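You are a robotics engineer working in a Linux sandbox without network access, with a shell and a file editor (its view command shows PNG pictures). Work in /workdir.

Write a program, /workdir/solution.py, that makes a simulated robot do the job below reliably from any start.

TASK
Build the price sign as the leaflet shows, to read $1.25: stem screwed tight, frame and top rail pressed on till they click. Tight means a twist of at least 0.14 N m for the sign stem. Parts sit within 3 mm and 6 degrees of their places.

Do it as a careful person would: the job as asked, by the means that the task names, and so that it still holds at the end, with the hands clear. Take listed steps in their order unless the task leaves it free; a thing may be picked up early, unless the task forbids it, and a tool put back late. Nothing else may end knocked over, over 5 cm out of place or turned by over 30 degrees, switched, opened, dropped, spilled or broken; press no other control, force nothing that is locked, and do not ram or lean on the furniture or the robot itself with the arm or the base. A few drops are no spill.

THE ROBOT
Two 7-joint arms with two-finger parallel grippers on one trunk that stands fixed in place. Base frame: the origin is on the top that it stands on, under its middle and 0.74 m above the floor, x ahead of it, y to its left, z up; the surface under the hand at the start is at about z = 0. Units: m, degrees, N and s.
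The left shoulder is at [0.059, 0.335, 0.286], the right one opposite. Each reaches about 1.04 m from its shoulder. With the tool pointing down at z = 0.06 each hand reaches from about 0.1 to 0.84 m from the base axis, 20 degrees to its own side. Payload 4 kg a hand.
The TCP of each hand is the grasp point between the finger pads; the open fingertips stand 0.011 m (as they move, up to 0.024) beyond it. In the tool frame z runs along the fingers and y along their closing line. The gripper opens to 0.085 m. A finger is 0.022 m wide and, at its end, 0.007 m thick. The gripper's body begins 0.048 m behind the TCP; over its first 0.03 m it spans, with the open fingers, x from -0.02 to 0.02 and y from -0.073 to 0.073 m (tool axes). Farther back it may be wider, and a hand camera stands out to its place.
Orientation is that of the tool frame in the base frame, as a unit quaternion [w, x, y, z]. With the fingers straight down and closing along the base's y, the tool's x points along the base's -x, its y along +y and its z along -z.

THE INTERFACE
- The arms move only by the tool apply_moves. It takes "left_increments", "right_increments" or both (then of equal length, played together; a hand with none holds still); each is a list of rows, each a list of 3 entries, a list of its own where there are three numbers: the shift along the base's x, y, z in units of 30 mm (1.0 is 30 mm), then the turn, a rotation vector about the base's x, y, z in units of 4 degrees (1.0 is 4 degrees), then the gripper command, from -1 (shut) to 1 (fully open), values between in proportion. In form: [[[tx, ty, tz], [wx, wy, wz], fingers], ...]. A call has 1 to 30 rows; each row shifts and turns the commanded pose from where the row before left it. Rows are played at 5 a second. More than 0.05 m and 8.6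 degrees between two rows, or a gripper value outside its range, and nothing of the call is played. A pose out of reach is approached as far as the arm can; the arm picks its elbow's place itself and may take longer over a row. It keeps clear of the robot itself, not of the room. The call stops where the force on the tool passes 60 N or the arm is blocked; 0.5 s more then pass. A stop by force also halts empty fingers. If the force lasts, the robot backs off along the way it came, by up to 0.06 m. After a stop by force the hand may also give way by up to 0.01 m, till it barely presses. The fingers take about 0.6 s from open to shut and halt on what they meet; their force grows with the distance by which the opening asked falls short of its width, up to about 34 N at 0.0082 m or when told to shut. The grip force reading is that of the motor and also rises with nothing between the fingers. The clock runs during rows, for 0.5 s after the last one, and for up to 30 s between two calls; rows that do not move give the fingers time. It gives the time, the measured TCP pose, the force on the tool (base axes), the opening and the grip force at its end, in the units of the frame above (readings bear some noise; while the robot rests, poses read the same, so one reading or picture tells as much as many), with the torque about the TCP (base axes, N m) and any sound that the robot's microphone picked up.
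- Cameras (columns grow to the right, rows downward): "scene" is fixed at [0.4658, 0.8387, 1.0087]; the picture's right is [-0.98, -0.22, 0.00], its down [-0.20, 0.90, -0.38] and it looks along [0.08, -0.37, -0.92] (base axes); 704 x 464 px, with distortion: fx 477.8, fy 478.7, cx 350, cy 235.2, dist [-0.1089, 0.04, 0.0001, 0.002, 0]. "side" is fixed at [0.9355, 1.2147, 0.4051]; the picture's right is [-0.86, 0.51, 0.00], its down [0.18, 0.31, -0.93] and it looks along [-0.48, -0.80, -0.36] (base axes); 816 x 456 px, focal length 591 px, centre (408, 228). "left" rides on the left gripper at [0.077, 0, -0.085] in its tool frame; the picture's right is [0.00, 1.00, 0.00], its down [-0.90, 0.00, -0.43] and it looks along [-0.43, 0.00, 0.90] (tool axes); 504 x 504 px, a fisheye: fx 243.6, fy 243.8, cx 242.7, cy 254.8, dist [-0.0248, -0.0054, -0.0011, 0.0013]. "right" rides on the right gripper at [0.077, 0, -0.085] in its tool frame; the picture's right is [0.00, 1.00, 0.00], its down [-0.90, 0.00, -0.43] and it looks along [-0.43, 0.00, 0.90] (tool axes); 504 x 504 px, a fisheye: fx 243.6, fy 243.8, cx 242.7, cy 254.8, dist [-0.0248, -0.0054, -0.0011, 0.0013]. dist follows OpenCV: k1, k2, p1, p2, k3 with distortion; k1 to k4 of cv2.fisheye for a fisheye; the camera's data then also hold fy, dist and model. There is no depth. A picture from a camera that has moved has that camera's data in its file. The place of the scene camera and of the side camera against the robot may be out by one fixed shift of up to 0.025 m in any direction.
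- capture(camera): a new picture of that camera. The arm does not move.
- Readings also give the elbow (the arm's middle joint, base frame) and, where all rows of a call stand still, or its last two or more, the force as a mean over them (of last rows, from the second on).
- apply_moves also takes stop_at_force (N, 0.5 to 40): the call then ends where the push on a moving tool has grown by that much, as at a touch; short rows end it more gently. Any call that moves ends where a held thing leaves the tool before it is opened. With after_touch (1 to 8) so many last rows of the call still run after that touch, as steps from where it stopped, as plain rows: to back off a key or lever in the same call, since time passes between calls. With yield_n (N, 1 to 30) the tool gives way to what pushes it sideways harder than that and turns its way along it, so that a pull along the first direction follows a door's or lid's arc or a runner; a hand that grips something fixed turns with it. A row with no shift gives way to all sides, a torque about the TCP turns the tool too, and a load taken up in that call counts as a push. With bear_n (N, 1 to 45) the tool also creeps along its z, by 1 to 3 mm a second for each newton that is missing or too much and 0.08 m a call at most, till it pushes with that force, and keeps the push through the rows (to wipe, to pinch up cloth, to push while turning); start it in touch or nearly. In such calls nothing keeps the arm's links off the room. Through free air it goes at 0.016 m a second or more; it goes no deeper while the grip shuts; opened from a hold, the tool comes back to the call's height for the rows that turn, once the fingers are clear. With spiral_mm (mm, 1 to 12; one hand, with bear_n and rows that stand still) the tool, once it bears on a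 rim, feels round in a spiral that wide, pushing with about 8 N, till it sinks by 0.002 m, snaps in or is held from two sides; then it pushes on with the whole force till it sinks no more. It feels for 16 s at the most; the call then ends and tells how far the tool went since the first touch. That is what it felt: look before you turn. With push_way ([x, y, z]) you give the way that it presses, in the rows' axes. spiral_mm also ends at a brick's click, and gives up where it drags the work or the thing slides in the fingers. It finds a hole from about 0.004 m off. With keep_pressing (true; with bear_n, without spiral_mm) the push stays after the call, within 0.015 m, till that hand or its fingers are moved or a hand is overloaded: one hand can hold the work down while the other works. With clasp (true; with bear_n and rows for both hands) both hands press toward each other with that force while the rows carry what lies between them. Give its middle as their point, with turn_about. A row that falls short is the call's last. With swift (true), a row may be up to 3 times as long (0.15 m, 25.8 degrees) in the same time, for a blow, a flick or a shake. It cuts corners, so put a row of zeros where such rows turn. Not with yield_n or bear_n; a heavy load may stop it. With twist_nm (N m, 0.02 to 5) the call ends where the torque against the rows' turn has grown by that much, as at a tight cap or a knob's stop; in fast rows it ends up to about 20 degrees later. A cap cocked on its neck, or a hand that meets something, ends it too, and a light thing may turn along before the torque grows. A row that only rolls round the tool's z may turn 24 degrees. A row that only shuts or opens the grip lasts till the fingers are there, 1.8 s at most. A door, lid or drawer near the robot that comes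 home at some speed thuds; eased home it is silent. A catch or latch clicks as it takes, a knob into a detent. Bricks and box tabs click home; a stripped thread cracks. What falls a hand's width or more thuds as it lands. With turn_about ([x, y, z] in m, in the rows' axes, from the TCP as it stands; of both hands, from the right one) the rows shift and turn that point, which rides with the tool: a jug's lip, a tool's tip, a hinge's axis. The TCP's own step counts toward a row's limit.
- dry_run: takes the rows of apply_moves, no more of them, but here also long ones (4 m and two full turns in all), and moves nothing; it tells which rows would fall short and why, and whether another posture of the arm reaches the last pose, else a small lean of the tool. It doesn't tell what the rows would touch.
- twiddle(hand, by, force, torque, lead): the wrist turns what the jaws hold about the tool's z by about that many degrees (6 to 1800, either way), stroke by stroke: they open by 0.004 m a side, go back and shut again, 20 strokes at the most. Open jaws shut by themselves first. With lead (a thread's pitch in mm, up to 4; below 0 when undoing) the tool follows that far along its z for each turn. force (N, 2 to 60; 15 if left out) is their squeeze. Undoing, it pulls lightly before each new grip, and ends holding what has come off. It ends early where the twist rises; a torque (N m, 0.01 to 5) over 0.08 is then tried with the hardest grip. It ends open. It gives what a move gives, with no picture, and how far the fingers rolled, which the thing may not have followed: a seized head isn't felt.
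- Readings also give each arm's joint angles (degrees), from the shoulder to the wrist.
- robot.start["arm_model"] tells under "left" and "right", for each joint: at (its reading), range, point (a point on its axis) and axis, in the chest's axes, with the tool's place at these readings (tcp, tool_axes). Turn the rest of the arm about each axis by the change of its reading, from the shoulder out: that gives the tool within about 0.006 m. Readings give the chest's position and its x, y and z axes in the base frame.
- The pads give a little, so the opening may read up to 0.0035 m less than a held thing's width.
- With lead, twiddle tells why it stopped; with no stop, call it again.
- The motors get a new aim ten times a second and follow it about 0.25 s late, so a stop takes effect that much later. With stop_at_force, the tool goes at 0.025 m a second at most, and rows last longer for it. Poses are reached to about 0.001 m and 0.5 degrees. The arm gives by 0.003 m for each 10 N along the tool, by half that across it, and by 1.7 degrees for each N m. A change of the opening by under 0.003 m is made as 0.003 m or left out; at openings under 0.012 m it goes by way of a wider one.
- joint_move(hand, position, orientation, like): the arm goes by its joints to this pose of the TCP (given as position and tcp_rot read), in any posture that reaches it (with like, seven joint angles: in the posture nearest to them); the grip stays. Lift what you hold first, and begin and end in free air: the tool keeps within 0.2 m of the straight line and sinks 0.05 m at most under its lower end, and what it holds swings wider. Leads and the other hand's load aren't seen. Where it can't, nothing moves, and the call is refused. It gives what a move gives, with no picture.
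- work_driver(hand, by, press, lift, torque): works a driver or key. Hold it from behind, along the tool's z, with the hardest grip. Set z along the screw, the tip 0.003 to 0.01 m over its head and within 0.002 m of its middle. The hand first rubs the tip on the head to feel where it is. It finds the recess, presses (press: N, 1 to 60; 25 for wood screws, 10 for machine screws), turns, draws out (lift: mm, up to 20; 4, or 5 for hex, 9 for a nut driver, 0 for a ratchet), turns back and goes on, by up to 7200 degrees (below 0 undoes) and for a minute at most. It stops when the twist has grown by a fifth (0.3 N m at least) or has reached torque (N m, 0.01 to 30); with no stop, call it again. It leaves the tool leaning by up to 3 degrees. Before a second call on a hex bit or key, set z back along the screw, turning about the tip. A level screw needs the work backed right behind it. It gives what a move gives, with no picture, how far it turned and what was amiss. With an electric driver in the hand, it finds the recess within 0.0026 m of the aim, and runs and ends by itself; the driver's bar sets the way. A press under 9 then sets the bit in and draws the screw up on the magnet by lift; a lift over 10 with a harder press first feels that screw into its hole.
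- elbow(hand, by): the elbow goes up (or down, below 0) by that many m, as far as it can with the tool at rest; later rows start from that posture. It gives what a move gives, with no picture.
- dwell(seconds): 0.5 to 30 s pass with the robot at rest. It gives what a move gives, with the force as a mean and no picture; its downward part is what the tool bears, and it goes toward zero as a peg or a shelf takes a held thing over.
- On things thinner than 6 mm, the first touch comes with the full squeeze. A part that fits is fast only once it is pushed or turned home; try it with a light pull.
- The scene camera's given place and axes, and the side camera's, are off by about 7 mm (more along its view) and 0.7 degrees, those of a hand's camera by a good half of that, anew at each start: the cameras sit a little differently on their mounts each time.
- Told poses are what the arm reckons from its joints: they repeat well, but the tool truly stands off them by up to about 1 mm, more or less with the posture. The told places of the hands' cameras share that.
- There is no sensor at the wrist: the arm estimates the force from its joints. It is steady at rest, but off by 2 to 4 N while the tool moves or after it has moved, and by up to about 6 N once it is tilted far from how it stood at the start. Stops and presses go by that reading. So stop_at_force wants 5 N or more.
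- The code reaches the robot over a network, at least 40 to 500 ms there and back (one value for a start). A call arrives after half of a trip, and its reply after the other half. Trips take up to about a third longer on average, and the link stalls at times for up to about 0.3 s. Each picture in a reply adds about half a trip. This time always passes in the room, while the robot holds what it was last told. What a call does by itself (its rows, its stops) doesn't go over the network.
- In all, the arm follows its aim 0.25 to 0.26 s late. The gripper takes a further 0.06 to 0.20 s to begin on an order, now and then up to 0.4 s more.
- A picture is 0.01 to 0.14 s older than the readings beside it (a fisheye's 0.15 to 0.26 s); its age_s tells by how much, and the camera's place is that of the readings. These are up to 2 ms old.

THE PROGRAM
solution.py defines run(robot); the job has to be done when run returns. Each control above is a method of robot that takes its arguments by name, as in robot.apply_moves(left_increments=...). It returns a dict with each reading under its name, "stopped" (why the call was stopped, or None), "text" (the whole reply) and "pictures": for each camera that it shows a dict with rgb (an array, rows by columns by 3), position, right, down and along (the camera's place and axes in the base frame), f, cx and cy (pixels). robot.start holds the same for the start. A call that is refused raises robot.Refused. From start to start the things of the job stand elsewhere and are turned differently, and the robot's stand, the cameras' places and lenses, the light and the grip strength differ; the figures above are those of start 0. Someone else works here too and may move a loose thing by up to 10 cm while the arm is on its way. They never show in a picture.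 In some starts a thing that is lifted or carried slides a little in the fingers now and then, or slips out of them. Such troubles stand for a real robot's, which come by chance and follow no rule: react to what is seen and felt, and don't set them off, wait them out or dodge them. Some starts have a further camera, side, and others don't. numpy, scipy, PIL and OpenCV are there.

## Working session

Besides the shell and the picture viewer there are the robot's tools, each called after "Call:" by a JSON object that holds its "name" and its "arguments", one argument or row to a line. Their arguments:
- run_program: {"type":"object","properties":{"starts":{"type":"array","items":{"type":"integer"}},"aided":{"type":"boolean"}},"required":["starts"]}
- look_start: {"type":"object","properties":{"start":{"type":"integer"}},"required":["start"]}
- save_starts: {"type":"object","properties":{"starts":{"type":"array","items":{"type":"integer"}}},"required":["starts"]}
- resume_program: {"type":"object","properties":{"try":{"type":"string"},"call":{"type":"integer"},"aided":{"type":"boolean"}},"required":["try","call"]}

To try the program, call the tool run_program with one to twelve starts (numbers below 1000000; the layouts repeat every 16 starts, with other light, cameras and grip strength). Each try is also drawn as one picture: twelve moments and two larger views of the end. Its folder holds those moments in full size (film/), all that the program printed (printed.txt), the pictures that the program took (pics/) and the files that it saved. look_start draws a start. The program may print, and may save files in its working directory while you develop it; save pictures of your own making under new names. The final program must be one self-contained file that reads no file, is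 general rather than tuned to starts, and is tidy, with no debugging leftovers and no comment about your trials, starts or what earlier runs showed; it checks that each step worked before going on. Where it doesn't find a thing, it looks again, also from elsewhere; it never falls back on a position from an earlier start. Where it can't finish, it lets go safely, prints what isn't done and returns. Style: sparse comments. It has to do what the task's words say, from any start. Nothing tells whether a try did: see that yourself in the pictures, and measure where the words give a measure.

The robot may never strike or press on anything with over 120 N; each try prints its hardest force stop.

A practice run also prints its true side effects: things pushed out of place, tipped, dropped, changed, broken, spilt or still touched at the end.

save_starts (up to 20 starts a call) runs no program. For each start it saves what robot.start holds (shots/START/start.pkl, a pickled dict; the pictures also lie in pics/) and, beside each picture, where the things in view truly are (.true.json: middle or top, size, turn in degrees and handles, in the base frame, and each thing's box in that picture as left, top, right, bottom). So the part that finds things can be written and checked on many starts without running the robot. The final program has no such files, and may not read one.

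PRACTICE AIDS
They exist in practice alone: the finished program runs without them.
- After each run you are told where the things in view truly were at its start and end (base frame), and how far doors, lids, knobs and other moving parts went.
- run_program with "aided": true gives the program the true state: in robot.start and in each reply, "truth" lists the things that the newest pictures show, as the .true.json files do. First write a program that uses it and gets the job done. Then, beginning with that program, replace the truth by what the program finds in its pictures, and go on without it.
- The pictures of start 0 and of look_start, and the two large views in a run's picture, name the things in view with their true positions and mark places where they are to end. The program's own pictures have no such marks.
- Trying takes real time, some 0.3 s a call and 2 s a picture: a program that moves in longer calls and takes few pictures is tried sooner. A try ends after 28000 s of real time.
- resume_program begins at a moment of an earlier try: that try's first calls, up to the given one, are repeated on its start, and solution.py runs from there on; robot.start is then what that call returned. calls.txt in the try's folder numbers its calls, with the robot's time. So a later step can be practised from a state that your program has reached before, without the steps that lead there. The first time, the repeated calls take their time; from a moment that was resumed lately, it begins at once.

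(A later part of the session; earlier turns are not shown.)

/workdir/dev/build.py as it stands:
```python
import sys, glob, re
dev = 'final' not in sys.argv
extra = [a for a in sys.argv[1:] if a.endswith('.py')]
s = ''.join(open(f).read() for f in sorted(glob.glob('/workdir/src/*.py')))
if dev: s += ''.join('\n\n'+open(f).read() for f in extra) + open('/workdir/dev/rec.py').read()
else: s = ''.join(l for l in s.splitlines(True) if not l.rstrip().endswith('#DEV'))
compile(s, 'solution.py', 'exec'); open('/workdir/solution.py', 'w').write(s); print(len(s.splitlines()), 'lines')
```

Call:
{"name": "run_program", "arguments": {
  "starts": [400,401,402,403,404,405,406,407,408,409,410,411]
}}

```text
start 400: the program ran to its end; ended at 810 s after 368 calls; force stops 0; side effects: none; picture: runs/028_start400/film.png
truly, at the start (base frame, m): sign foot middle [0.603, 0.432, 0.016], turned 150.0 degrees; sale flash middle [0.745, 0.639, 0.044], turned -129.0 degrees; dollar tile middle [0.444, 0.249, 0.038], turned -137.0 degrees; numeral one tile middle [0.544, 0.247, 0.038], turned -137.0 degrees; numeral two tile middle [0.492, 0.198, 0.038], turned -137.0 degrees; numeral five tile middle [0.449, 0.349, 0.038], turned -137.0 degrees; sign stem middle [0.471, 0.576, 0.012], turned 78.0 degrees; sign frame middle [0.778, 0.56, 0.059], turned -129.0 degrees; top rail middle [0.633, 0.716, 0.008], turned -96.0 degrees; numeral seven tile middle [0.497, 0.298, 0.038], turned -137.0 degrees; fitting block middle [0.747, 0.586, 0.01], turned -129.0 degrees; numeral nine tile middle [0.396, 0.3, 0.038], turned -137.0 degrees; numeral block middle [0.47, 0.273, 0.01], turned -137.0 degrees; orange t-shirt middle [0.089, 0.135, 0.035], its own corners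 (two of the hem, then the upper outer ends) [[0.007, 0.193, 0.002], [0.052, 0.114, 0.001], [0.088, 0.036, 0.001], [0.12, 0.222, 0.001]], the middle of its top edge [0.185, 0.094, 0.01], 22% lying open; leaflet middle [0.821, 0.353, 0.133], turned -133.0 degrees
truly, at the end (base frame, m): sign foot middle [0.604, 0.432, 0.016], turned 150.0 degrees; sale flash middle [0.603, 0.433, 0.22], turned -135.0 degrees; dollar tile middle [0.651, 0.48, 0.136], turned -135.0 degrees; numeral one tile middle [0.619, 0.448, 0.136], turned -135.0 degrees; numeral two tile middle [0.588, 0.417, 0.136], turned -135.0 degrees; numeral five tile middle [0.555, 0.384, 0.136], turned -135.0 degrees; sign stem middle [0.604, 0.432, 0.056], turned 82.0 degrees; sign frame middle [0.604, 0.432, 0.129], turned -135.0 degrees; top rail middle [0.604, 0.432, 0.185], turned 45.0 degrees; orange t-shirt middle [0.089, 0.135, 0.035], its own corners (two of the hem, then the upper outer ends) [[0.007, 0.193, 0.002], [0.052, 0.114, 0.001], [0.088, 0.036, 0.001], [0.12, 0.222, 0.001]], the middle of its top edge [0.185, 0.094, 0.01], 22% lying open; numeral nine tile middle [0.396, 0.3, 0.038], turned -137.0 degrees; numeral seven tile middle [0.497, 0.298, 0.038], turned -137.0 degrees; numeral block middle [0.47, 0.273, 0.01], turned -137.0 degrees
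Trouble: the stem is not where it was seen
The sign is built.

start 401: the program ran to its end; ended at 788 s after 362 calls; force stops 0; side effects: none; picture: runs/028_start401/film.png
truly, at the start (base frame, m): sign foot middle [0.619, 0.431, 0.016], turned -151.0 degrees; sale flash middle [0.791, 0.645, 0.044], turned -145.0 degrees; dollar tile middle [0.399, 0.307, 0.038], turned -143.0 degrees; numeral one tile middle [0.498, 0.294, 0.038], turned -143.0 degrees; numeral two tile middle [0.441, 0.251, 0.038], turned -143.0 degrees; numeral five tile middle [0.415, 0.406, 0.038], turned -143.0 degrees; sign stem middle [0.696, 0.687, 0.012], turned 74.0 degrees; sign frame middle [0.802, 0.561, 0.059], turned -145.0 degrees; top rail middle [0.586, 0.705, 0.008], turned 25.0 degrees; numeral nine tile middle [0.357, 0.363, 0.038], turned -143.0 degrees; numeral seven tile middle [0.456, 0.35, 0.038], turned -143.0 degrees; numeral block middle [0.428, 0.328, 0.01], turned -143.0 degrees; orange t-shirt middle [0.089, 0.135, 0.035], its own corners (two of the hem, then the upper outer ends) [[0.007, 0.193, 0.002], [0.052, 0.114, 0.001], [0.088, 0.036, 0.001], [0.12, 0.222, 0.001]], the middle of its top edge [0.185, 0.094, 0.01], 22% lying open
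truly, at the end (base frame, m): sign foot middle [0.619, 0.431, 0.016], turned -151.0 degrees; sale flash middle [0.619, 0.431, 0.22], turned -134.0 degrees; dollar tile middle [0.666, 0.479, 0.136], turned -135.0 degrees; numeral one tile middle [0.635, 0.447, 0.136], turned -135.0 degrees; numeral two tile middle [0.603, 0.416, 0.136], turned -135.0 degrees; numeral five tile middle [0.57, 0.383, 0.136], turned -135.0 degrees; sign stem middle [0.619, 0.431, 0.056], turned 128.0 degrees; sign frame middle [0.619, 0.431, 0.129], turned -135.0 degrees; top rail middle [0.619, 0.431, 0.185], turned 45.0 degrees; numeral nine tile middle [0.357, 0.363, 0.038], turned -143.0 degrees; numeral seven tile middle [0.456, 0.35, 0.038], turned -143.0 degrees; orange t-shirt middle [0.089, 0.135, 0.035], its own corners (two of the hem, then the upper outer ends) [[0.007, 0.193, 0.002], [0.052, 0.114, 0.001], [0.088, 0.036, 0.001], [0.12, 0.222, 0.001]], the middle of its top edge [0.185, 0.094, 0.01], 22% lying open; numeral block middle [0.427, 0.328, 0.01], turned -143.0 degrees
The sign is built.

start 402: the program ran to its end; ended at 835 s after 361 calls; force stops 0; side effects: none; picture: runs/028_start402/film.png
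truly, at the start (base frame, m): sign foot middle [0.449, 0.556, 0.016], turned 43.0 degrees; sale flash middle [0.754, 0.598, 0.044], turned -131.0 degrees; dollar tile middle [0.399, 0.304, 0.038], turned -137.0 degrees; numeral one tile middle [0.5, 0.303, 0.038], turned -137.0 degrees; numeral two tile middle [0.447, 0.254, 0.038], turned -137.0 degrees; numeral five tile middle [0.404, 0.405, 0.038], turned -137.0 degrees; sign stem middle [0.592, 0.644, 0.012], turned -117.0 degrees; sign frame middle [0.784, 0.518, 0.059], turned -131.0 degrees; top rail middle [0.58, 0.401, 0.008], turned -3.0 degrees; numeral nine tile middle [0.351, 0.355, 0.038], turned -137.0 degrees; numeral seven tile middle [0.452, 0.354, 0.038], turned -137.0 degrees; numeral block middle [0.426, 0.329, 0.01], turned -137.0 degrees; orange t-shirt middle [0.089, 0.135, 0.035], its own corners (two of the hem, then the upper outer ends) [[0.007, 0.193, 0.002], [0.052, 0.114, 0.001], [0.088, 0.036, 0.001], [0.12, 0.222, 0.001]], the middle of its top edge [0.185, 0.094, 0.01], 22% lying open
truly, at the end (base frame, m): sign foot middle [0.449, 0.556, 0.016], turned 42.0 degrees; sale flash middle [0.45, 0.555, 0.22], turned -135.0 degrees; dollar tile middle [0.496, 0.604, 0.136], turned -135.0 degrees; numeral one tile middle [0.464, 0.572, 0.136], turned -135.0 degrees; numeral two tile middle [0.433, 0.54, 0.136], turned -135.0 degrees; numeral five tile middle [0.401, 0.507, 0.136], turned -135.0 degrees; sign stem middle [0.449, 0.556, 0.056], turned 135.0 degrees; sign frame middle [0.449, 0.556, 0.129], turned -135.0 degrees; top rail middle [0.449, 0.556, 0.185], turned 45.0 degrees; numeral nine tile middle [0.351, 0.356, 0.038], turned -137.0 degrees; numeral seven tile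 middle [0.451, 0.355, 0.038], turned -137.0 degrees; orange t-shirt middle [0.089, 0.135, 0.035], its own corners (two of the hem, then the upper outer ends) [[0.007, 0.193, 0.002], [0.052, 0.114, 0.001], [0.088, 0.036, 0.001], [0.12, 0.222, 0.001]], the middle of its top edge [0.185, 0.094, 0.01], 22% lying open; numeral block middle [0.425, 0.33, 0.01], turned -137.0 degrees
The sign is built.

start 403: the program ran to its end; ended at 920 s after 373 calls; force stops 0; side effects: none; picture: runs/028_start403/film.png
truly, at the start (base frame, m): sign foot middle [0.559, 0.481, 0.016], turned -34.0 degrees; sale flash middle [0.762, 0.647, 0.044], turned -159.0 degrees; dollar tile middle [0.405, 0.277, 0.038], turned -130.0 degrees; numeral one tile middle [0.505, 0.287, 0.038], turned -130.0 degrees; numeral two tile middle [0.458, 0.232, 0.038], turned -130.0 degrees; numeral five tile middle [0.398, 0.377, 0.038], turned -130.0 degrees; sign stem middle [0.584, 0.313, 0.012], turned -53.0 degrees; sign frame middle [0.752, 0.562, 0.059], turned -159.0 degrees; top rail middle [0.599, 0.687, 0.008], turned 35.0 degrees; numeral seven tile middle [0.452, 0.332, 0.038], turned -130.0 degrees; numeral nine tile middle [0.352, 0.323, 0.038], turned -130.0 degrees; numeral block middle [0.428, 0.305, 0.01], turned -130.0 degrees; orange t-shirt middle [0.089, 0.135, 0.035], its own corners (two of the hem, then the upper outer ends) [[0.007, 0.193, 0.002], [0.052, 0.114, 0.001], [0.088, 0.036, 0.001], [0.12, 0.222, 0.001]], the middle of its top edge [0.185, 0.094, 0.01], 22% lying open; leaflet middle [0.778, 0.291, 0.133], turned -135.0 degrees; fitting block middle [0.737, 0.599, 0.01], turned -159.0 degrees
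truly, at the end (base frame, m): sign foot middle [0.558, 0.481, 0.016], turned -43.0 degrees; sale flash middle [0.559, 0.481, 0.22], turned -134.0 degrees; dollar tile middle [0.605, 0.529, 0.136], turned -134.0 degrees; numeral one tile middle [0.573, 0.497, 0.136], turned -134.0 degrees; numeral two tile middle [0.543, 0.465, 0.136], turned -134.0 degrees; numeral five tile middle [0.511, 0.432, 0.136], turned -134.0 degrees; sign stem middle [0.558, 0.481, 0.056], turned 118.0 degrees; sign frame middle [0.558, 0.481, 0.129], turned -134.0 degrees; top rail middle [0.558, 0.481, 0.185], turned 46.0 degrees; orange t-shirt middle [0.089, 0.135, 0.035], its own corners (two of the hem, then the upper outer ends) [[0.007, 0.193, 0.002], [0.052, 0.114, 0.001], [0.088, 0.036, 0.001], [0.12, 0.222, 0.001]], the middle of its top edge [0.185, 0.094, 0.01], 22% lying open; numeral seven tile middle [0.452, 0.332, 0.038], turned -130.0 degrees; numeral nine tile middle [0.352, 0.323, 0.038], turned -130.0 degrees; numeral block middle [0.428, 0.305, 0.01], turned -130.0 degrees
Trouble: the stem is not tight
The sign is built.

start 404: the program ran to its end; ended at 778 s after 341 calls; force stops 0; side effects: none; picture: runs/028_start404/film.png
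truly, at the start (base frame, m): sign foot middle [0.494, 0.513, 0.016], turned -47.0 degrees; sale flash middle [0.785, 0.638, 0.044], turned -139.0 degrees; dollar tile middle [0.445, 0.284, 0.038], turned -143.0 degrees; numeral one tile middle [0.544, 0.271, 0.038], turned -143.0 degrees; numeral two tile middle [0.487, 0.228, 0.038], turned -143.0 degrees; numeral five tile middle [0.46, 0.383, 0.038], turned -143.0 degrees; sign stem middle [0.664, 0.458, 0.012], turned -80.0 degrees; sign frame middle [0.804, 0.555, 0.059], turned -139.0 degrees; top rail middle [0.636, 0.678, 0.008], turned -92.0 degrees; numeral nine tile middle [0.403, 0.34, 0.038], turned -143.0 degrees; numeral seven tile middle [0.502, 0.327, 0.038], turned -143.0 degrees; orange t-shirt middle [0.089, 0.135, 0.035], its own corners (two of the hem, then the upper outer ends) [[0.007, 0.193, 0.002], [0.052, 0.114, 0.001], [0.088, 0.036, 0.001], [0.12, 0.222, 0.001]], the middle of its top edge [0.185, 0.094, 0.01], 22% lying open; numeral block middle [0.473, 0.305, 0.01], turned -143.0 degrees; leaflet middle [0.708, 0.224, 0.133], turned -133.0 degrees
truly, at the end (base frame, m): sign foot middle [0.495, 0.514, 0.016], turned -49.0 degrees; sale flash middle [0.495, 0.514, 0.22], turned -136.0 degrees; dollar tile middle [0.543, 0.561, 0.136], turned -135.0 degrees; numeral one tile middle [0.51, 0.53, 0.136], turned -135.0 degrees; numeral two tile middle [0.479, 0.499, 0.136], turned -135.0 degrees; numeral five tile middle [0.447, 0.467, 0.136], turned -136.0 degrees; sign stem middle [0.495, 0.514, 0.056], turned 125.0 degrees; sign frame middle [0.495, 0.514, 0.129], turned -135.0 degrees; top rail middle [0.495, 0.514, 0.185], turned 45.0 degrees; numeral nine tile middle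 [0.402, 0.34, 0.038], turned -143.0 degrees; orange t-shirt middle [0.089, 0.135, 0.035], its own corners (two of the hem, then the upper outer ends) [[0.007, 0.193, 0.002], [0.052, 0.114, 0.001], [0.088, 0.036, 0.001], [0.12, 0.222, 0.001]], the middle of its top edge [0.185, 0.094, 0.01], 22% lying open; numeral seven tile middle [0.502, 0.327, 0.038], turned -143.0 degrees; numeral block middle [0.473, 0.306, 0.01], turned -143.0 degrees
The sign is built.

start 405: the program ran to its end; ended at 763 s after 340 calls; force stops 0; side effects: none; picture: runs/028_start405/film.png
truly, at the start (base frame, m): sign foot middle [0.59, 0.445, 0.016], turned -64.0 degrees; sale flash middle [0.78, 0.645, 0.044], turned -159.0 degrees; dollar tile middle [0.364, 0.362, 0.038], turned -150.0 degrees; numeral one tile middle [0.461, 0.337, 0.038], turned -150.0 degrees; numeral two tile middle [0.398, 0.301, 0.038], turned -150.0 degrees; numeral five tile middle [0.391, 0.459, 0.038], turned -150.0 degrees; sign stem middle [0.505, 0.266, 0.012], turned -112.0 degrees; sign frame middle [0.769, 0.561, 0.059], turned -159.0 degrees; top rail middle [0.567, 0.65, 0.008], turned -107.0 degrees; numeral seven tile middle [0.426, 0.398, 0.038], turned -150.0 degrees; numeral nine tile middle [0.329, 0.423, 0.038], turned -150.0 degrees; numeral block middle [0.395, 0.38, 0.01], turned -150.0 degrees; orange t-shirt middle [0.089, 0.135, 0.035], its own corners (two of the hem, then the upper outer ends) [[0.007, 0.193, 0.002], [0.052, 0.114, 0.001], [0.088, 0.036, 0.001], [0.12, 0.222, 0.001]], the middle of its top edge [0.185, 0.094, 0.01], 22% lying open; leaflet middle [0.763, 0.284, 0.133], turned -135.0 degrees
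truly, at the end (base frame, m): sign foot middle [0.59, 0.446, 0.016], turned -64.0 degrees; sale flash middle [0.59, 0.446, 0.22], turned -135.0 degrees; dollar tile middle [0.637, 0.493, 0.136], turned -135.0 degrees; numeral one tile middle [0.606, 0.462, 0.136], turned -135.0 degrees; numeral two tile middle [0.574, 0.43, 0.136], turned -136.0 degrees; numeral five tile middle [0.542, 0.397, 0.136], turned -135.0 degrees; sign stem middle [0.59, 0.446, 0.056], turned 127.0 degrees; sign frame middle [0.59, 0.446, 0.129], turned -135.0 degrees; top rail middle [0.59, 0.446, 0.185], turned 45.0 degrees; numeral nine tile middle [0.329, 0.423, 0.038], turned -150.0 degrees; numeral seven tile middle [0.426, 0.398, 0.038], turned -150.0 degrees; numeral block middle [0.395, 0.38, 0.01], turned -150.0 degrees; orange t-shirt middle [0.089, 0.135, 0.035], its own corners (two of the hem, then the upper outer ends) [[0.007, 0.193, 0.002], [0.052, 0.114, 0.001], [0.088, 0.036, 0.001], [0.12, 0.222, 0.001]], the middle of its top edge [0.185, 0.094, 0.01], 22% lying open
The sign is built.

start 406: the program ran to its end; ended at 918 s after 374 calls; force stops 0; side effects: none; picture: runs/028_start406/film.png
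truly, at the start (base frame, m): sign foot middle [0.612, 0.441, 0.016], turned -47.0 degrees; sale flash middle [0.772, 0.636, 0.044], turned -154.0 degrees; dollar tile middle [0.363, 0.379, 0.038], turned -135.0 degrees; numeral one tile middle [0.463, 0.381, 0.038], turned -135.0 degrees; numeral two tile middle [0.413, 0.33, 0.038], turned -135.0 degrees; numeral five tile middle [0.364, 0.479, 0.038], turned -135.0 degrees; sign stem middle [0.508, 0.582, 0.012], turned -5.0 degrees; sign frame middle [0.769, 0.551, 0.059], turned -154.0 degrees; top rail middle [0.622, 0.726, 0.008], turned -122.0 degrees; numeral seven tile middle [0.414, 0.43, 0.038], turned -135.0 degrees; numeral nine tile middle [0.313, 0.428, 0.038], turned -135.0 degrees; numeral block middle [0.388, 0.405, 0.01], turned -135.0 degrees; orange t-shirt middle [0.089, 0.135, 0.035], its own corners (two of the hem, then the upper outer ends) [[0.007, 0.193, 0.002], [0.052, 0.114, 0.001], [0.088, 0.036, 0.001], [0.12, 0.222, 0.001]], the middle of its top edge [0.185, 0.094, 0.01], 22% lying open
truly, at the end (base frame, m): sign foot middle [0.612, 0.442, 0.016], turned -47.0 degrees; sale flash middle [0.612, 0.442, 0.22], turned -135.0 degrees; dollar tile middle [0.659, 0.489, 0.136], turned -135.0 degrees; numeral one tile middle [0.627, 0.457, 0.136], turned -135.0 degrees; numeral two tile middle [0.596, 0.426, 0.136], turned -135.0 degrees; numeral five tile middle [0.563, 0.393, 0.136], turned -135.0 degrees; sign stem middle [0.612, 0.442, 0.056], turned 78.0 degrees; sign frame middle [0.612, 0.442, 0.129], turned -135.0 degrees; top rail middle [0.612, 0.442, 0.185], turned 45.0 degrees; numeral seven tile middle [0.414, 0.43, 0.038], turned -135.0 degrees; numeral nine tile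 middle [0.314, 0.428, 0.038], turned -135.0 degrees; numeral block middle [0.389, 0.404, 0.01], turned -135.0 degrees; orange t-shirt middle [0.089, 0.135, 0.035], its own corners (two of the hem, then the upper outer ends) [[0.007, 0.193, 0.002], [0.052, 0.114, 0.001], [0.088, 0.036, 0.001], [0.12, 0.222, 0.001]], the middle of its top edge [0.185, 0.094, 0.01], 22% lying open
Trouble: the stem slipped out of the fingers
The sign is built.

start 407: the program ran to its end; ended at 798 s after 374 calls; force stops 0; side effects: none; picture: runs/028_start407/film.png
truly, at the start (base frame, m): sign foot middle [0.478, 0.561, 0.016], turned -74.0 degrees; sale flash middle [0.685, 0.57, 0.044], turned -123.0 degrees; dollar tile middle [0.394, 0.327, 0.038], turned -159.0 degrees; numeral one tile middle [0.486, 0.287, 0.038], turned -159.0 degrees; numeral two tile middle [0.419, 0.261, 0.038], turned -159.0 degrees; numeral five tile middle [0.436, 0.418, 0.038], turned -159.0 degrees; sign stem middle [0.627, 0.365, 0.012], turned 147.0 degrees; sign frame middle [0.727, 0.496, 0.059], turned -123.0 degrees; top rail middle [0.671, 0.729, 0.008], turned -165.0 degrees; numeral nine tile middle [0.369, 0.392, 0.038], turned -159.0 degrees; numeral seven tile middle [0.461, 0.352, 0.038], turned -159.0 degrees; orange t-shirt middle [0.089, 0.135, 0.035], its own corners (two of the hem, then the upper outer ends) [[0.007, 0.193, 0.002], [0.052, 0.114, 0.001], [0.088, 0.036, 0.001], [0.12, 0.222, 0.001]], the middle of its top edge [0.185, 0.094, 0.01], 22% lying open; numeral block middle [0.428, 0.34, 0.01], turned -159.0 degrees; fitting block middle [0.693, 0.517, 0.01], turned -123.0 degrees
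truly, at the end (base frame, m): sign foot middle [0.478, 0.561, 0.016], turned -79.0 degrees; sale flash middle [0.478, 0.561, 0.22], turned -135.0 degrees; dollar tile middle [0.525, 0.609, 0.136], turned -135.0 degrees; numeral one tile middle [0.494, 0.577, 0.136], turned -135.0 degrees; numeral two tile middle [0.462, 0.545, 0.136], turned -135.0 degrees; numeral five tile middle [0.43, 0.512, 0.136], turned -135.0 degrees; sign stem middle [0.478, 0.561, 0.056], turned 130.0 degrees; sign frame middle [0.478, 0.561, 0.129], turned -135.0 degrees; top rail middle [0.478, 0.561, 0.185], turned 45.0 degrees; numeral nine tile middle [0.369, 0.392, 0.038], turned -159.0 degrees; numeral seven tile middle [0.461, 0.353, 0.038], turned -159.0 degrees; orange t-shirt middle [0.089, 0.135, 0.035], its own corners (two of the hem, then the upper outer ends) [[0.007, 0.193, 0.002], [0.052, 0.114, 0.001], [0.088, 0.036, 0.001], [0.12, 0.222, 0.001]], the middle of its top edge [0.185, 0.094, 0.01], 22% lying open; numeral block middle [0.428, 0.34, 0.01], turned -159.0 degrees; fitting block middle [0.693, 0.517, 0.01], turned -123.0 degrees
Trouble: the stem is not tight
The sign is built.

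start 408: the program ran to its end; ended at 763 s after 351 calls; force stops 0; side effects: none; picture: runs/028_start408/film.png
truly, at the start (base frame, m): sign foot middle [0.496, 0.518, 0.016], turned -33.0 degrees; sale flash middle [0.711, 0.632, 0.044], turned -126.0 degrees; dollar tile middle [0.359, 0.357, 0.038], turned -132.0 degrees; numeral one tile middle [0.459, 0.365, 0.038], turned -132.0 degrees; numeral two tile middle [0.411, 0.311, 0.038], turned -132.0 degrees; numeral five tile middle [0.354, 0.458, 0.038], turned -132.0 degrees; sign stem middle [0.591, 0.69, 0.012], turned -131.0 degrees; sign frame middle [0.749, 0.556, 0.059], turned -126.0 degrees; top rail middle [0.66, 0.674, 0.011], turned -135.0 degrees; numeral seven tile middle [0.406, 0.411, 0.038], turned -132.0 degrees; numeral nine tile middle [0.306, 0.404, 0.038], turned -132.0 degrees; numeral block middle [0.383, 0.384, 0.01], turned -132.0 degrees; orange t-shirt middle [0.089, 0.135, 0.035], its own corners (two of the hem, then the upper outer ends) [[0.007, 0.193, 0.002], [0.052, 0.114, 0.001], [0.088, 0.036, 0.001], [0.12, 0.222, 0.001]], the middle of its top edge [0.185, 0.094, 0.01], 22% lying open
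truly, at the end (base frame, m): sign foot middle [0.496, 0.518, 0.016], turned -34.0 degrees; sale flash middle [0.497, 0.518, 0.22], turned -135.0 degrees; dollar tile middle [0.544, 0.566, 0.136], turned -136.0 degrees; numeral one tile middle [0.513, 0.534, 0.136], turned -135.0 degrees; numeral two tile middle [0.481, 0.503, 0.136], turned -135.0 degrees; numeral five tile middle [0.448, 0.471, 0.136], turned -135.0 degrees; sign stem middle [0.496, 0.518, 0.056], turned 121.0 degrees; sign frame middle [0.496, 0.518, 0.129], turned -135.0 degrees; top rail middle [0.496, 0.518, 0.185], turned -135.0 degrees; numeral seven tile middle [0.406, 0.411, 0.038], turned -132.0 degrees; numeral nine tile middle [0.306, 0.404, 0.038], turned -132.0 degrees; numeral block middle [0.382, 0.384, 0.01], turned -132.0 degrees; orange t-shirt middle [0.089, 0.135, 0.035], its own corners (two of the hem, then the upper outer ends) [[0.007, 0.193, 0.002], [0.052, 0.114, 0.001], [0.088, 0.036, 0.001], [0.12, 0.222, 0.001]], the middle of its top edge [0.185, 0.094, 0.01], 22% lying open; fitting block middle [0.716, 0.578, 0.01], turned -126.0 degrees
Trouble: something is in the way of the fingers at the rail
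The sign is built.

start 409: the program ran to its end; ended at 922 s after 394 calls; force stops 0; side effects: none; picture: runs/028_start409/film.png
truly, at the start (base frame, m): sign foot middle [0.505, 0.572, 0.016], turned -149.0 degrees; sale flash middle [0.791, 0.641, 0.044], turned -128.0 degrees; dollar tile middle [0.395, 0.344, 0.038], turned -143.0 degrees; numeral one tile middle [0.495, 0.33, 0.038], turned -143.0 degrees; numeral two tile middle [0.437, 0.287, 0.038], turned -143.0 degrees; numeral five tile middle [0.411, 0.443, 0.038], turned -143.0 degrees; sign stem middle [0.594, 0.48, 0.012], turned -13.0 degrees; sign frame middle [0.825, 0.563, 0.059], turned -128.0 degrees; top rail middle [0.659, 0.693, 0.008], turned -166.0 degrees; numeral seven tile middle [0.453, 0.387, 0.038], turned -143.0 degrees; numeral nine tile middle [0.353, 0.4, 0.038], turned -143.0 degrees; numeral block middle [0.424, 0.365, 0.01], turned -143.0 degrees; fitting block middle [0.794, 0.588, 0.01], turned -128.0 degrees; leaflet middle [0.775, 0.285, 0.133], turned -135.0 degrees; orange t-shirt middle [0.089, 0.135, 0.035], its own corners (two of the hem, then the upper outer ends) [[0.007, 0.193, 0.002], [0.052, 0.114, 0.001], [0.088, 0.036, 0.001], [0.12, 0.222, 0.001]], the middle of its top edge [0.185, 0.094, 0.01], 22% lying open
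truly, at the end (base frame, m): sign foot middle [0.496, 0.568, 0.016], turned -148.0 degrees; sale flash middle [0.496, 0.568, 0.22], turned -135.0 degrees; dollar tile middle [0.543, 0.617, 0.136], turned -135.0 degrees; numeral one tile middle [0.511, 0.585, 0.136], turned -135.0 degrees; numeral two tile middle [0.48, 0.553, 0.136], turned -135.0 degrees; numeral five tile middle [0.448, 0.521, 0.136], turned -135.0 degrees; sign stem middle [0.496, 0.568, 0.056], turned 148.0 degrees; sign frame middle [0.496, 0.568, 0.129], turned -135.0 degrees; top rail middle [0.496, 0.568, 0.185], turned 45.0 degrees; numeral nine tile middle [0.353, 0.4, 0.038], turned -143.0 degrees; numeral seven tile middle [0.453, 0.387, 0.038], turned -143.0 degrees; numeral block middle [0.424, 0.365, 0.01], turned -143.0 degrees; orange t-shirt middle [0.089, 0.135, 0.035], its own corners (two of the hem, then the upper outer ends) [[0.007, 0.193, 0.002], [0.052, 0.114, 0.001], [0.088, 0.036, 0.001], [0.12, 0.222, 0.001]], the middle of its top edge [0.185, 0.094, 0.01], 22% lying open
Trouble: the foot is not where it was seen
The sign is built.

start 410: the program ran to its end; ended at 771 s after 346 calls; force stops 0; side effects: none; picture: runs/028_start410/film.png
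truly, at the start (base frame, m): sign foot middle [0.493, 0.545, 0.016], turned 15.0 degrees; sale flash middle [0.74, 0.677, 0.044], turned -128.0 degrees; dollar tile middle [0.392, 0.316, 0.038], turned -140.0 degrees; numeral one tile middle [0.492, 0.308, 0.038], turned -140.0 degrees; numeral two tile middle [0.437, 0.262, 0.038], turned -140.0 degrees; numeral five tile middle [0.403, 0.416, 0.038], turned -140.0 degrees; sign stem middle [0.601, 0.41, 0.012], turned 90.0 degrees; sign frame middle [0.775, 0.599, 0.059], turned -128.0 degrees; top rail middle [0.633, 0.734, 0.008], turned -109.0 degrees; orange t-shirt middle [0.089, 0.135, 0.035], its own corners (two of the hem, then the upper outer ends) [[0.007, 0.193, 0.002], [0.052, 0.114, 0.001], [0.088, 0.036, 0.001], [0.12, 0.222, 0.001]], the middle of its top edge [0.185, 0.094, 0.01], 22% lying open; numeral nine tile middle [0.347, 0.37, 0.038], turned -140.0 degrees; numeral seven tile middle [0.447, 0.362, 0.038], turned -140.0 degrees; numeral block middle [0.42, 0.339, 0.01], turned -140.0 degrees; fitting block middle [0.743, 0.624, 0.01], turned -128.0 degrees
truly, at the end (base frame, m): sign foot middle [0.493, 0.545, 0.016], turned 14.0 degrees; sale flash middle [0.493, 0.545, 0.22], turned -135.0 degrees; dollar tile middle [0.54, 0.593, 0.136], turned -135.0 degrees; numeral one tile middle [0.508, 0.562, 0.136], turned -135.0 degrees; numeral two tile middle [0.477, 0.53, 0.136], turned -135.0 degrees; numeral five tile middle [0.445, 0.497, 0.136], turned -135.0 degrees; sign stem middle [0.493, 0.545, 0.056], turned 123.0 degrees; sign frame middle [0.493, 0.545, 0.129], turned -135.0 degrees; top rail middle [0.493, 0.545, 0.185], turned 45.0 degrees; numeral nine tile middle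 [0.347, 0.369, 0.038], turned -140.0 degrees; numeral seven tile middle [0.447, 0.362, 0.038], turned -140.0 degrees; orange t-shirt middle [0.089, 0.135, 0.035], its own corners (two of the hem, then the upper outer ends) [[0.007, 0.193, 0.002], [0.052, 0.114, 0.001], [0.088, 0.036, 0.001], [0.12, 0.222, 0.001]], the middle of its top edge [0.185, 0.094, 0.01], 22% lying open; numeral block middle [0.42, 0.338, 0.01], turned -140.0 degrees
The sign is built.

start 411: the program ran to its end; ended at 911 s after 380 calls; force stops 0; side effects: none; picture: runs/028_start411/film.png
truly, at the start (base frame, m): sign foot middle [0.607, 0.432, 0.016], turned -158.0 degrees; sale flash middle [0.78, 0.625, 0.044], turned -131.0 degrees; dollar tile middle [0.366, 0.355, 0.038], turned -141.0 degrees; numeral one tile middle [0.466, 0.346, 0.038], turned -141.0 degrees; numeral two tile middle [0.41, 0.3, 0.038], turned -141.0 degrees; numeral five tile middle [0.378, 0.455, 0.038], turned -141.0 degrees; sign stem middle [0.488, 0.597, 0.012], turned -109.0 degrees; sign frame middle [0.81, 0.545, 0.059], turned -131.0 degrees; top rail middle [0.66, 0.73, 0.008], turned -173.0 degrees; numeral nine tile middle [0.322, 0.409, 0.038], turned -141.0 degrees; numeral seven tile middle [0.422, 0.4, 0.038], turned -141.0 degrees; numeral block middle [0.394, 0.377, 0.01], turned -141.0 degrees; orange t-shirt middle [0.089, 0.135, 0.035], its own corners (two of the hem, then the upper outer ends) [[0.007, 0.193, 0.002], [0.052, 0.114, 0.001], [0.088, 0.036, 0.001], [0.12, 0.222, 0.001]], the middle of its top edge [0.185, 0.094, 0.01], 22% lying open
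truly, at the end (base frame, m): sign foot middle [0.607, 0.433, 0.016], turned -160.0 degrees; sale flash middle [0.607, 0.433, 0.22], turned -135.0 degrees; dollar tile middle [0.654, 0.481, 0.136], turned -135.0 degrees; numeral one tile middle [0.622, 0.449, 0.136], turned -135.0 degrees; numeral two tile middle [0.591, 0.417, 0.136], turned -135.0 degrees; numeral five tile middle [0.559, 0.384, 0.136], turned -135.0 degrees; sign stem middle [0.607, 0.433, 0.056], turned 117.0 degrees; sign frame middle [0.607, 0.433, 0.129], turned -135.0 degrees; top rail middle [0.607, 0.433, 0.185], turned 45.0 degrees; numeral nine tile middle [0.322, 0.41, 0.038], turned -141.0 degrees; numeral seven tile middle [0.422, 0.4, 0.038], turned -141.0 degrees; numeral block middle [0.394, 0.378, 0.01], turned -141.0 degrees; orange t-shirt middle [0.089, 0.135, 0.035], its own corners (two of the hem, then the upper outer ends) [[0.007, 0.193, 0.002], [0.052, 0.114, 0.001], [0.088, 0.036, 0.001], [0.12, 0.222, 0.001]], the middle of its top edge [0.185, 0.094, 0.01], 22% lying open
Trouble: the stem is not tight
The sign is built.
```

```bash
cd /workdir; python dev/build.py final >/dev/null; cp solution.py dev/solution_final028.py; ls runs/028_start400; md5sum solution.py runs/028_start400/*.py 2>/dev/null; cat dev/ends.py; python dev/ends.py 028; ls -la dev/ends_028.png; for s in 403 407 411 408 409; do echo $s; cat runs/028_start$s/printed.txt | tail -5; done; head -5 runs/028_start403/calls.txt
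```

```text
calls.txt
film
film.png
pics
printed.txt
solution.py
5a2ddc911ebf015b980a200e9ad8d498  solution.py
5a2ddc911ebf015b980a200e9ad8d498  runs/028_start400/solution.py
import sys,glob,os
from PIL import Image, ImageDraw
runs=sorted(glob.glob(f'/workdir/runs/{sys.argv[1]}_start*'))
W=4 if len(runs)>10 or len(runs)<9 else 5
out=Image.new('RGB',(W*400,400*((len(runs)+W-1)//W)))
for i,r in enumerate(runs):
    p=sorted(glob.glob(r+'/pics/*_left.png'),key=lambda f:int(os.path.basename(f).split('_')[0]))[-1]
    im=Image.open(p).convert('RGB').crop((72,40,422,390)).resize((400,400),Image.LANCZOS)
    ImageDraw.Draw(im).text((4,4),r.split('_')[-1],fill='cyan'); out.paste(im,(i%W*400,i//W*400))
out.save(f'/workdir/dev/ends_{sys.argv[1]}.png')
-rw-r--r-- 1 agent agent 2990830 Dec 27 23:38 dev/ends_028.png
403
Trouble: the stem is not tight
The sign is built.
407
Trouble: the stem is not tight
The sign is built.
411
Trouble: the stem is not tight
The sign is built.
408
Trouble: something is in the way of the fingers at the rail
The sign is built.
409
Trouble: the foot is not where it was seen
The sign is built.
1 2.4 s apply_moves
2 4.4 s apply_moves
3 6.4 s apply_moves
4 8.4 s apply_moves
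5 10.1 s apply_moves
```

View /workdir/dev/ends_028.png

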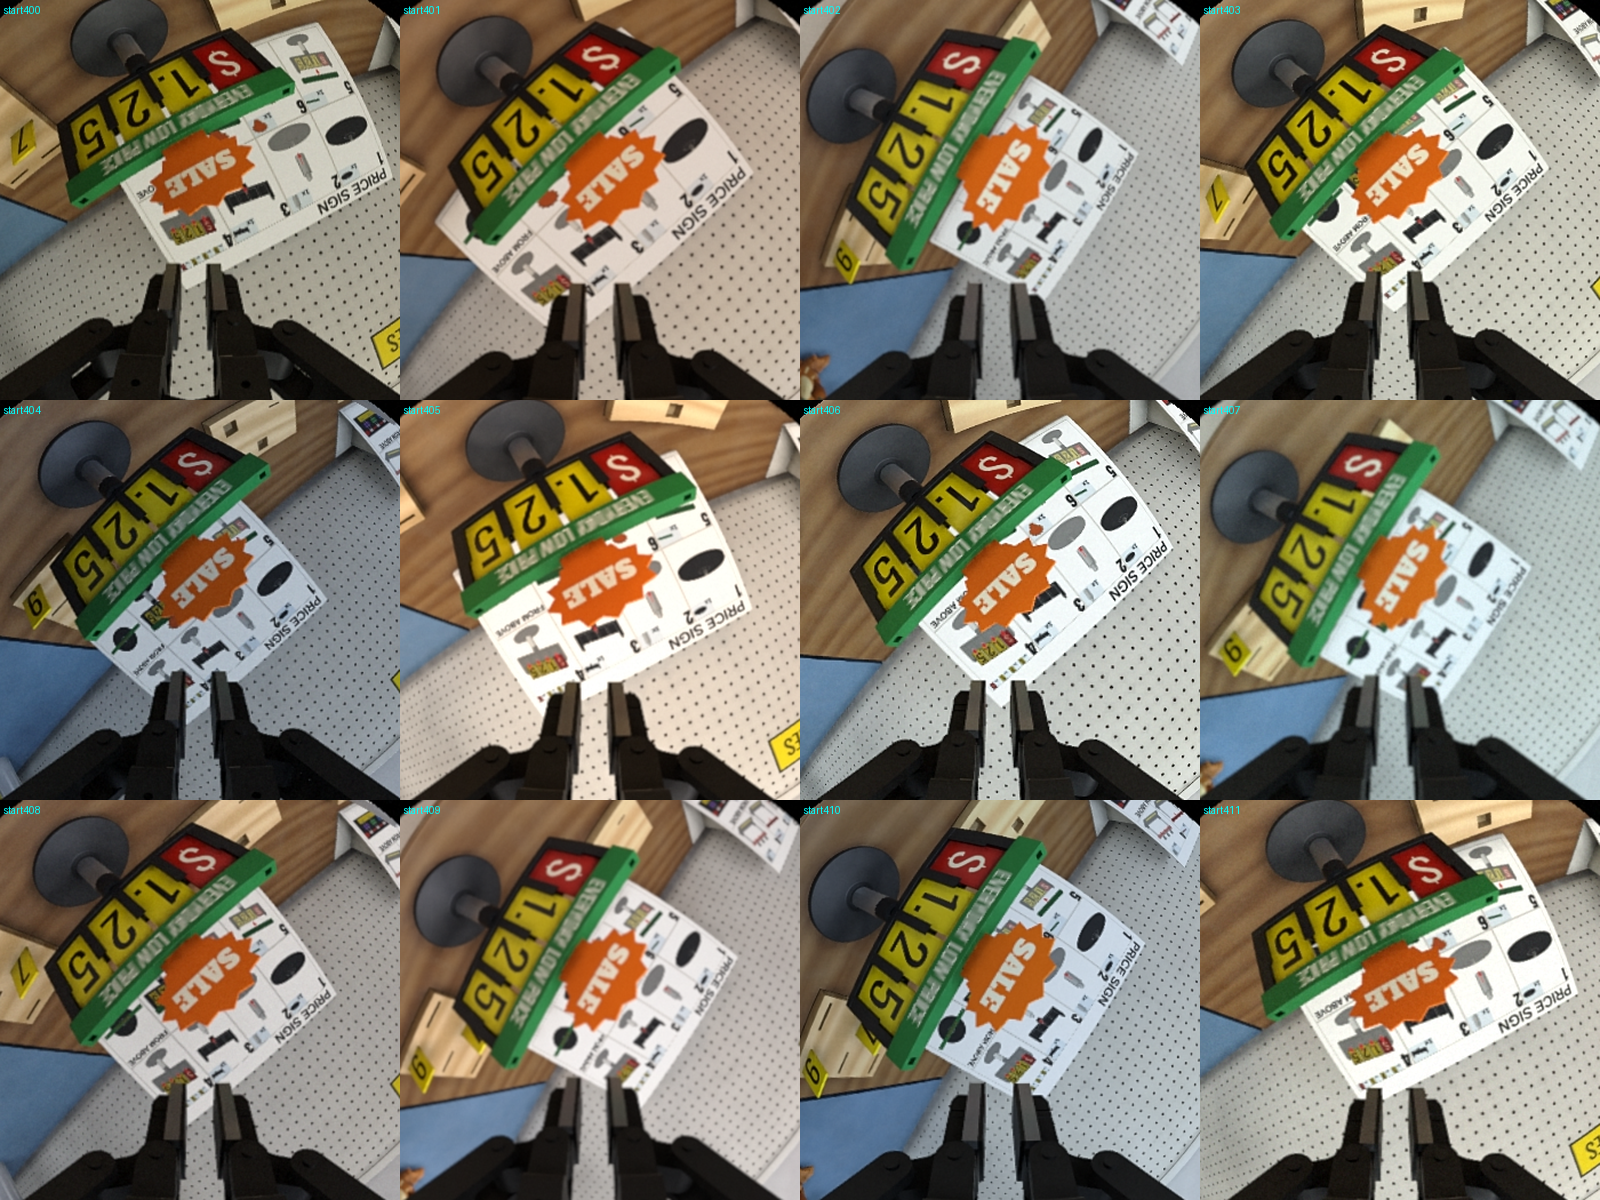

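```bash
cd /workdir; grep -H " twist " runs/02[1347]_*/notes.txt | sed 's/runs\///; s/\/notes.txt:/ /; s/twist stem: //' | awk '{printf "%s %s %s | ", $1,$2,$3} NR%5==0{print ""}'; echo; grep -h twiddle runs/027_start30[4-7]/notes.txt | cut -c1-200; for s in 403 407 411; do echo $s; grep -n twiddle runs/028_start$s/calls.txt | tr '\n' ';'; echo; done
```

```text
021_start10 #55 twiddle | 021_start10 #56 twiddle | 021_start10 #62 0.46 | 021_start11 #53 twiddle | 021_start11 #54 twiddle | 
021_start11 #60 0.43 | 021_start12 #53 twiddle | 021_start12 #54 twiddle | 021_start12 #60 0.28 | 021_start13 #102 twiddle | 
021_start13 #103 twiddle | 021_start13 #109 0.54 | 021_start14 #67 twiddle | 021_start14 #68 twiddle | 021_start14 #74 0.37 | 
021_start19 #90 twiddle | 021_start19 #91 twiddle | 021_start19 #97 0.47 | 021_start2 #55 twiddle | 021_start2 #56 twiddle | 
021_start2 #62 0.48 | 021_start24 #55 twiddle | 021_start24 #56 twiddle | 021_start24 #62 0.29 | 021_start31 #54 twiddle | 
021_start31 #55 twiddle | 021_start31 #61 0.32 | 021_start38 #56 twiddle | 021_start38 #57 twiddle | 021_start38 #63 0.22 | 
023_start11 #62 twiddle | 023_start11 #63 twiddle | 023_start11 #69 0.56 | 023_start16 #64 twiddle | 023_start16 #65 twiddle | 
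023_start16 #71 0.16 | 023_start16 #81 twiddle | 023_start16 #87 0.34 | 023_start17 #86 twiddle | 023_start17 #87 twiddle | 
023_start17 #93 0.46 | 023_start20 #66 twiddle | 023_start20 #67 twiddle | 023_start20 #73 0.21 | 023_start21 #90 twiddle | 
023_start21 #91 twiddle | 023_start21 #97 0.48 | 023_start22 #62 twiddle | 023_start22 #63 twiddle | 023_start22 #69 0.25 | 
023_start23 #63 twiddle | 023_start23 #64 twiddle | 023_start23 #70 0.24 | 023_start25 #61 twiddle | 023_start25 #62 twiddle | 
023_start25 #68 0.33 | 023_start26 #65 twiddle | 023_start26 #71 0.28 | 023_start27 #59 twiddle | 023_start27 #60 twiddle | 
023_start27 #66 0.47 | 023_start28 #62 twiddle | 023_start28 #63 twiddle | 023_start28 #69 0.32 | 023_start29 #63 twiddle | 
023_start29 #64 twiddle | 023_start29 #70 0.22 | 024_start32 #82 twiddle | 024_start32 #83 twiddle | 024_start32 #89 0.23 | 
024_start33 #106 twiddle | 024_start33 #107 twiddle | 024_start33 #113 0.41 | 024_start34 #66 twiddle | 024_start34 #67 twiddle | 
024_start34 #73 0.37 | 024_start35 #99 twiddle | 024_start35 #100 twiddle | 024_start35 #106 0.57 | 024_start40 #67 twiddle | 
024_start40 #68 twiddle | 024_start40 #74 0.26 | 024_start42 #69 twiddle | 024_start42 #70 twiddle | 024_start42 #76 0.30 | 
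024_start43 #63 twiddle | 024_start43 #64 twiddle | 024_start43 #70 0.31 | 024_start46 #65 twiddle | 024_start46 #66 twiddle | 
024_start46 #72 0.15 | 024_start46 #82 twiddle | 024_start46 #88 0.38 | 024_start47 #64 twiddle | 024_start47 #65 twiddle | 
024_start47 #71 0.34 | 024_start54 #66 twiddle | 024_start54 #67 twiddle | 024_start54 #73 0.22 | 027_start304 #91 twiddle | 
027_start304 #92 twiddle | 027_start304 #98 0.51 | 027_start305 #87 twiddle | 027_start305 #88 twiddle | 027_start305 #94 0.52 | 
027_start306 #66 twiddle | 027_start306 #67 twiddle | 027_start306 #73 0.29 | 027_start307 #83 twiddle | 027_start307 #84 twiddle | 
027_start307 #90 0.52 | 027_start308 #68 twiddle | 027_start308 #69 twiddle | 027_start308 #75 0.22 | 027_start309 #120 twiddle | 
027_start309 #121 twiddle | 027_start309 #127 0.20 | 027_start310 #98 twiddle | 027_start310 #104 0.42 | 027_start311 #118 twiddle | 
027_start311 #119 twiddle | 027_start311 #125 0.66 | 027_start312 #66 twiddle | 027_start312 #67 twiddle | 027_start312 #73 0.27 | 
027_start313 #65 twiddle | 027_start313 #66 twiddle | 027_start313 #72 0.62 | 027_start314 #137 twiddle | 027_start314 #138 twiddle | 
027_start314 #144 0.68 | 027_start315 #73 twiddle | 027_start315 #74 twiddle | 027_start315 #80 0.44 | 
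#90 twiddle stem: None 720.00
#91 twiddle stem: the twist at the wrist rose to the torque asked for 684.00
#92 twiddle stem: the twist at the wrist rose to the torque asked for 2.00
#86 twiddle stem: None 720.00
#87 twiddle stem: the twist at the wrist rose to the torque asked for 683.00
#88 twiddle stem: the twist at the wrist rose to the torque asked for 1.00
#65 twiddle stem: None 720.00
#66 twiddle stem: the twist at the wrist rose to the torque asked for 682.00
#67 twiddle stem: the twist at the wrist rose to the torque asked for 1.00
#82 twiddle stem: None 720.00
#83 twiddle stem: the twist at the wrist rose to the torque asked for 685.00
#84 twiddle stem: the twist at the wrist rose to the torque asked for 2.00
403
85:85 255.8 s twiddle;86:86 321.6 s twiddle;87:87 333.3 s twiddle;102:102 379.8 s twiddle;
407
62:62 174.0 s twiddle;63:63 238.1 s twiddle;64:64 249.2 s twiddle;79:79 288.9 s twiddle;
411
62:62 185.9 s twiddle;63:63 250.6 s twiddle;64:64 261.9 s twiddle;79:79 307.1 s twiddle;
```

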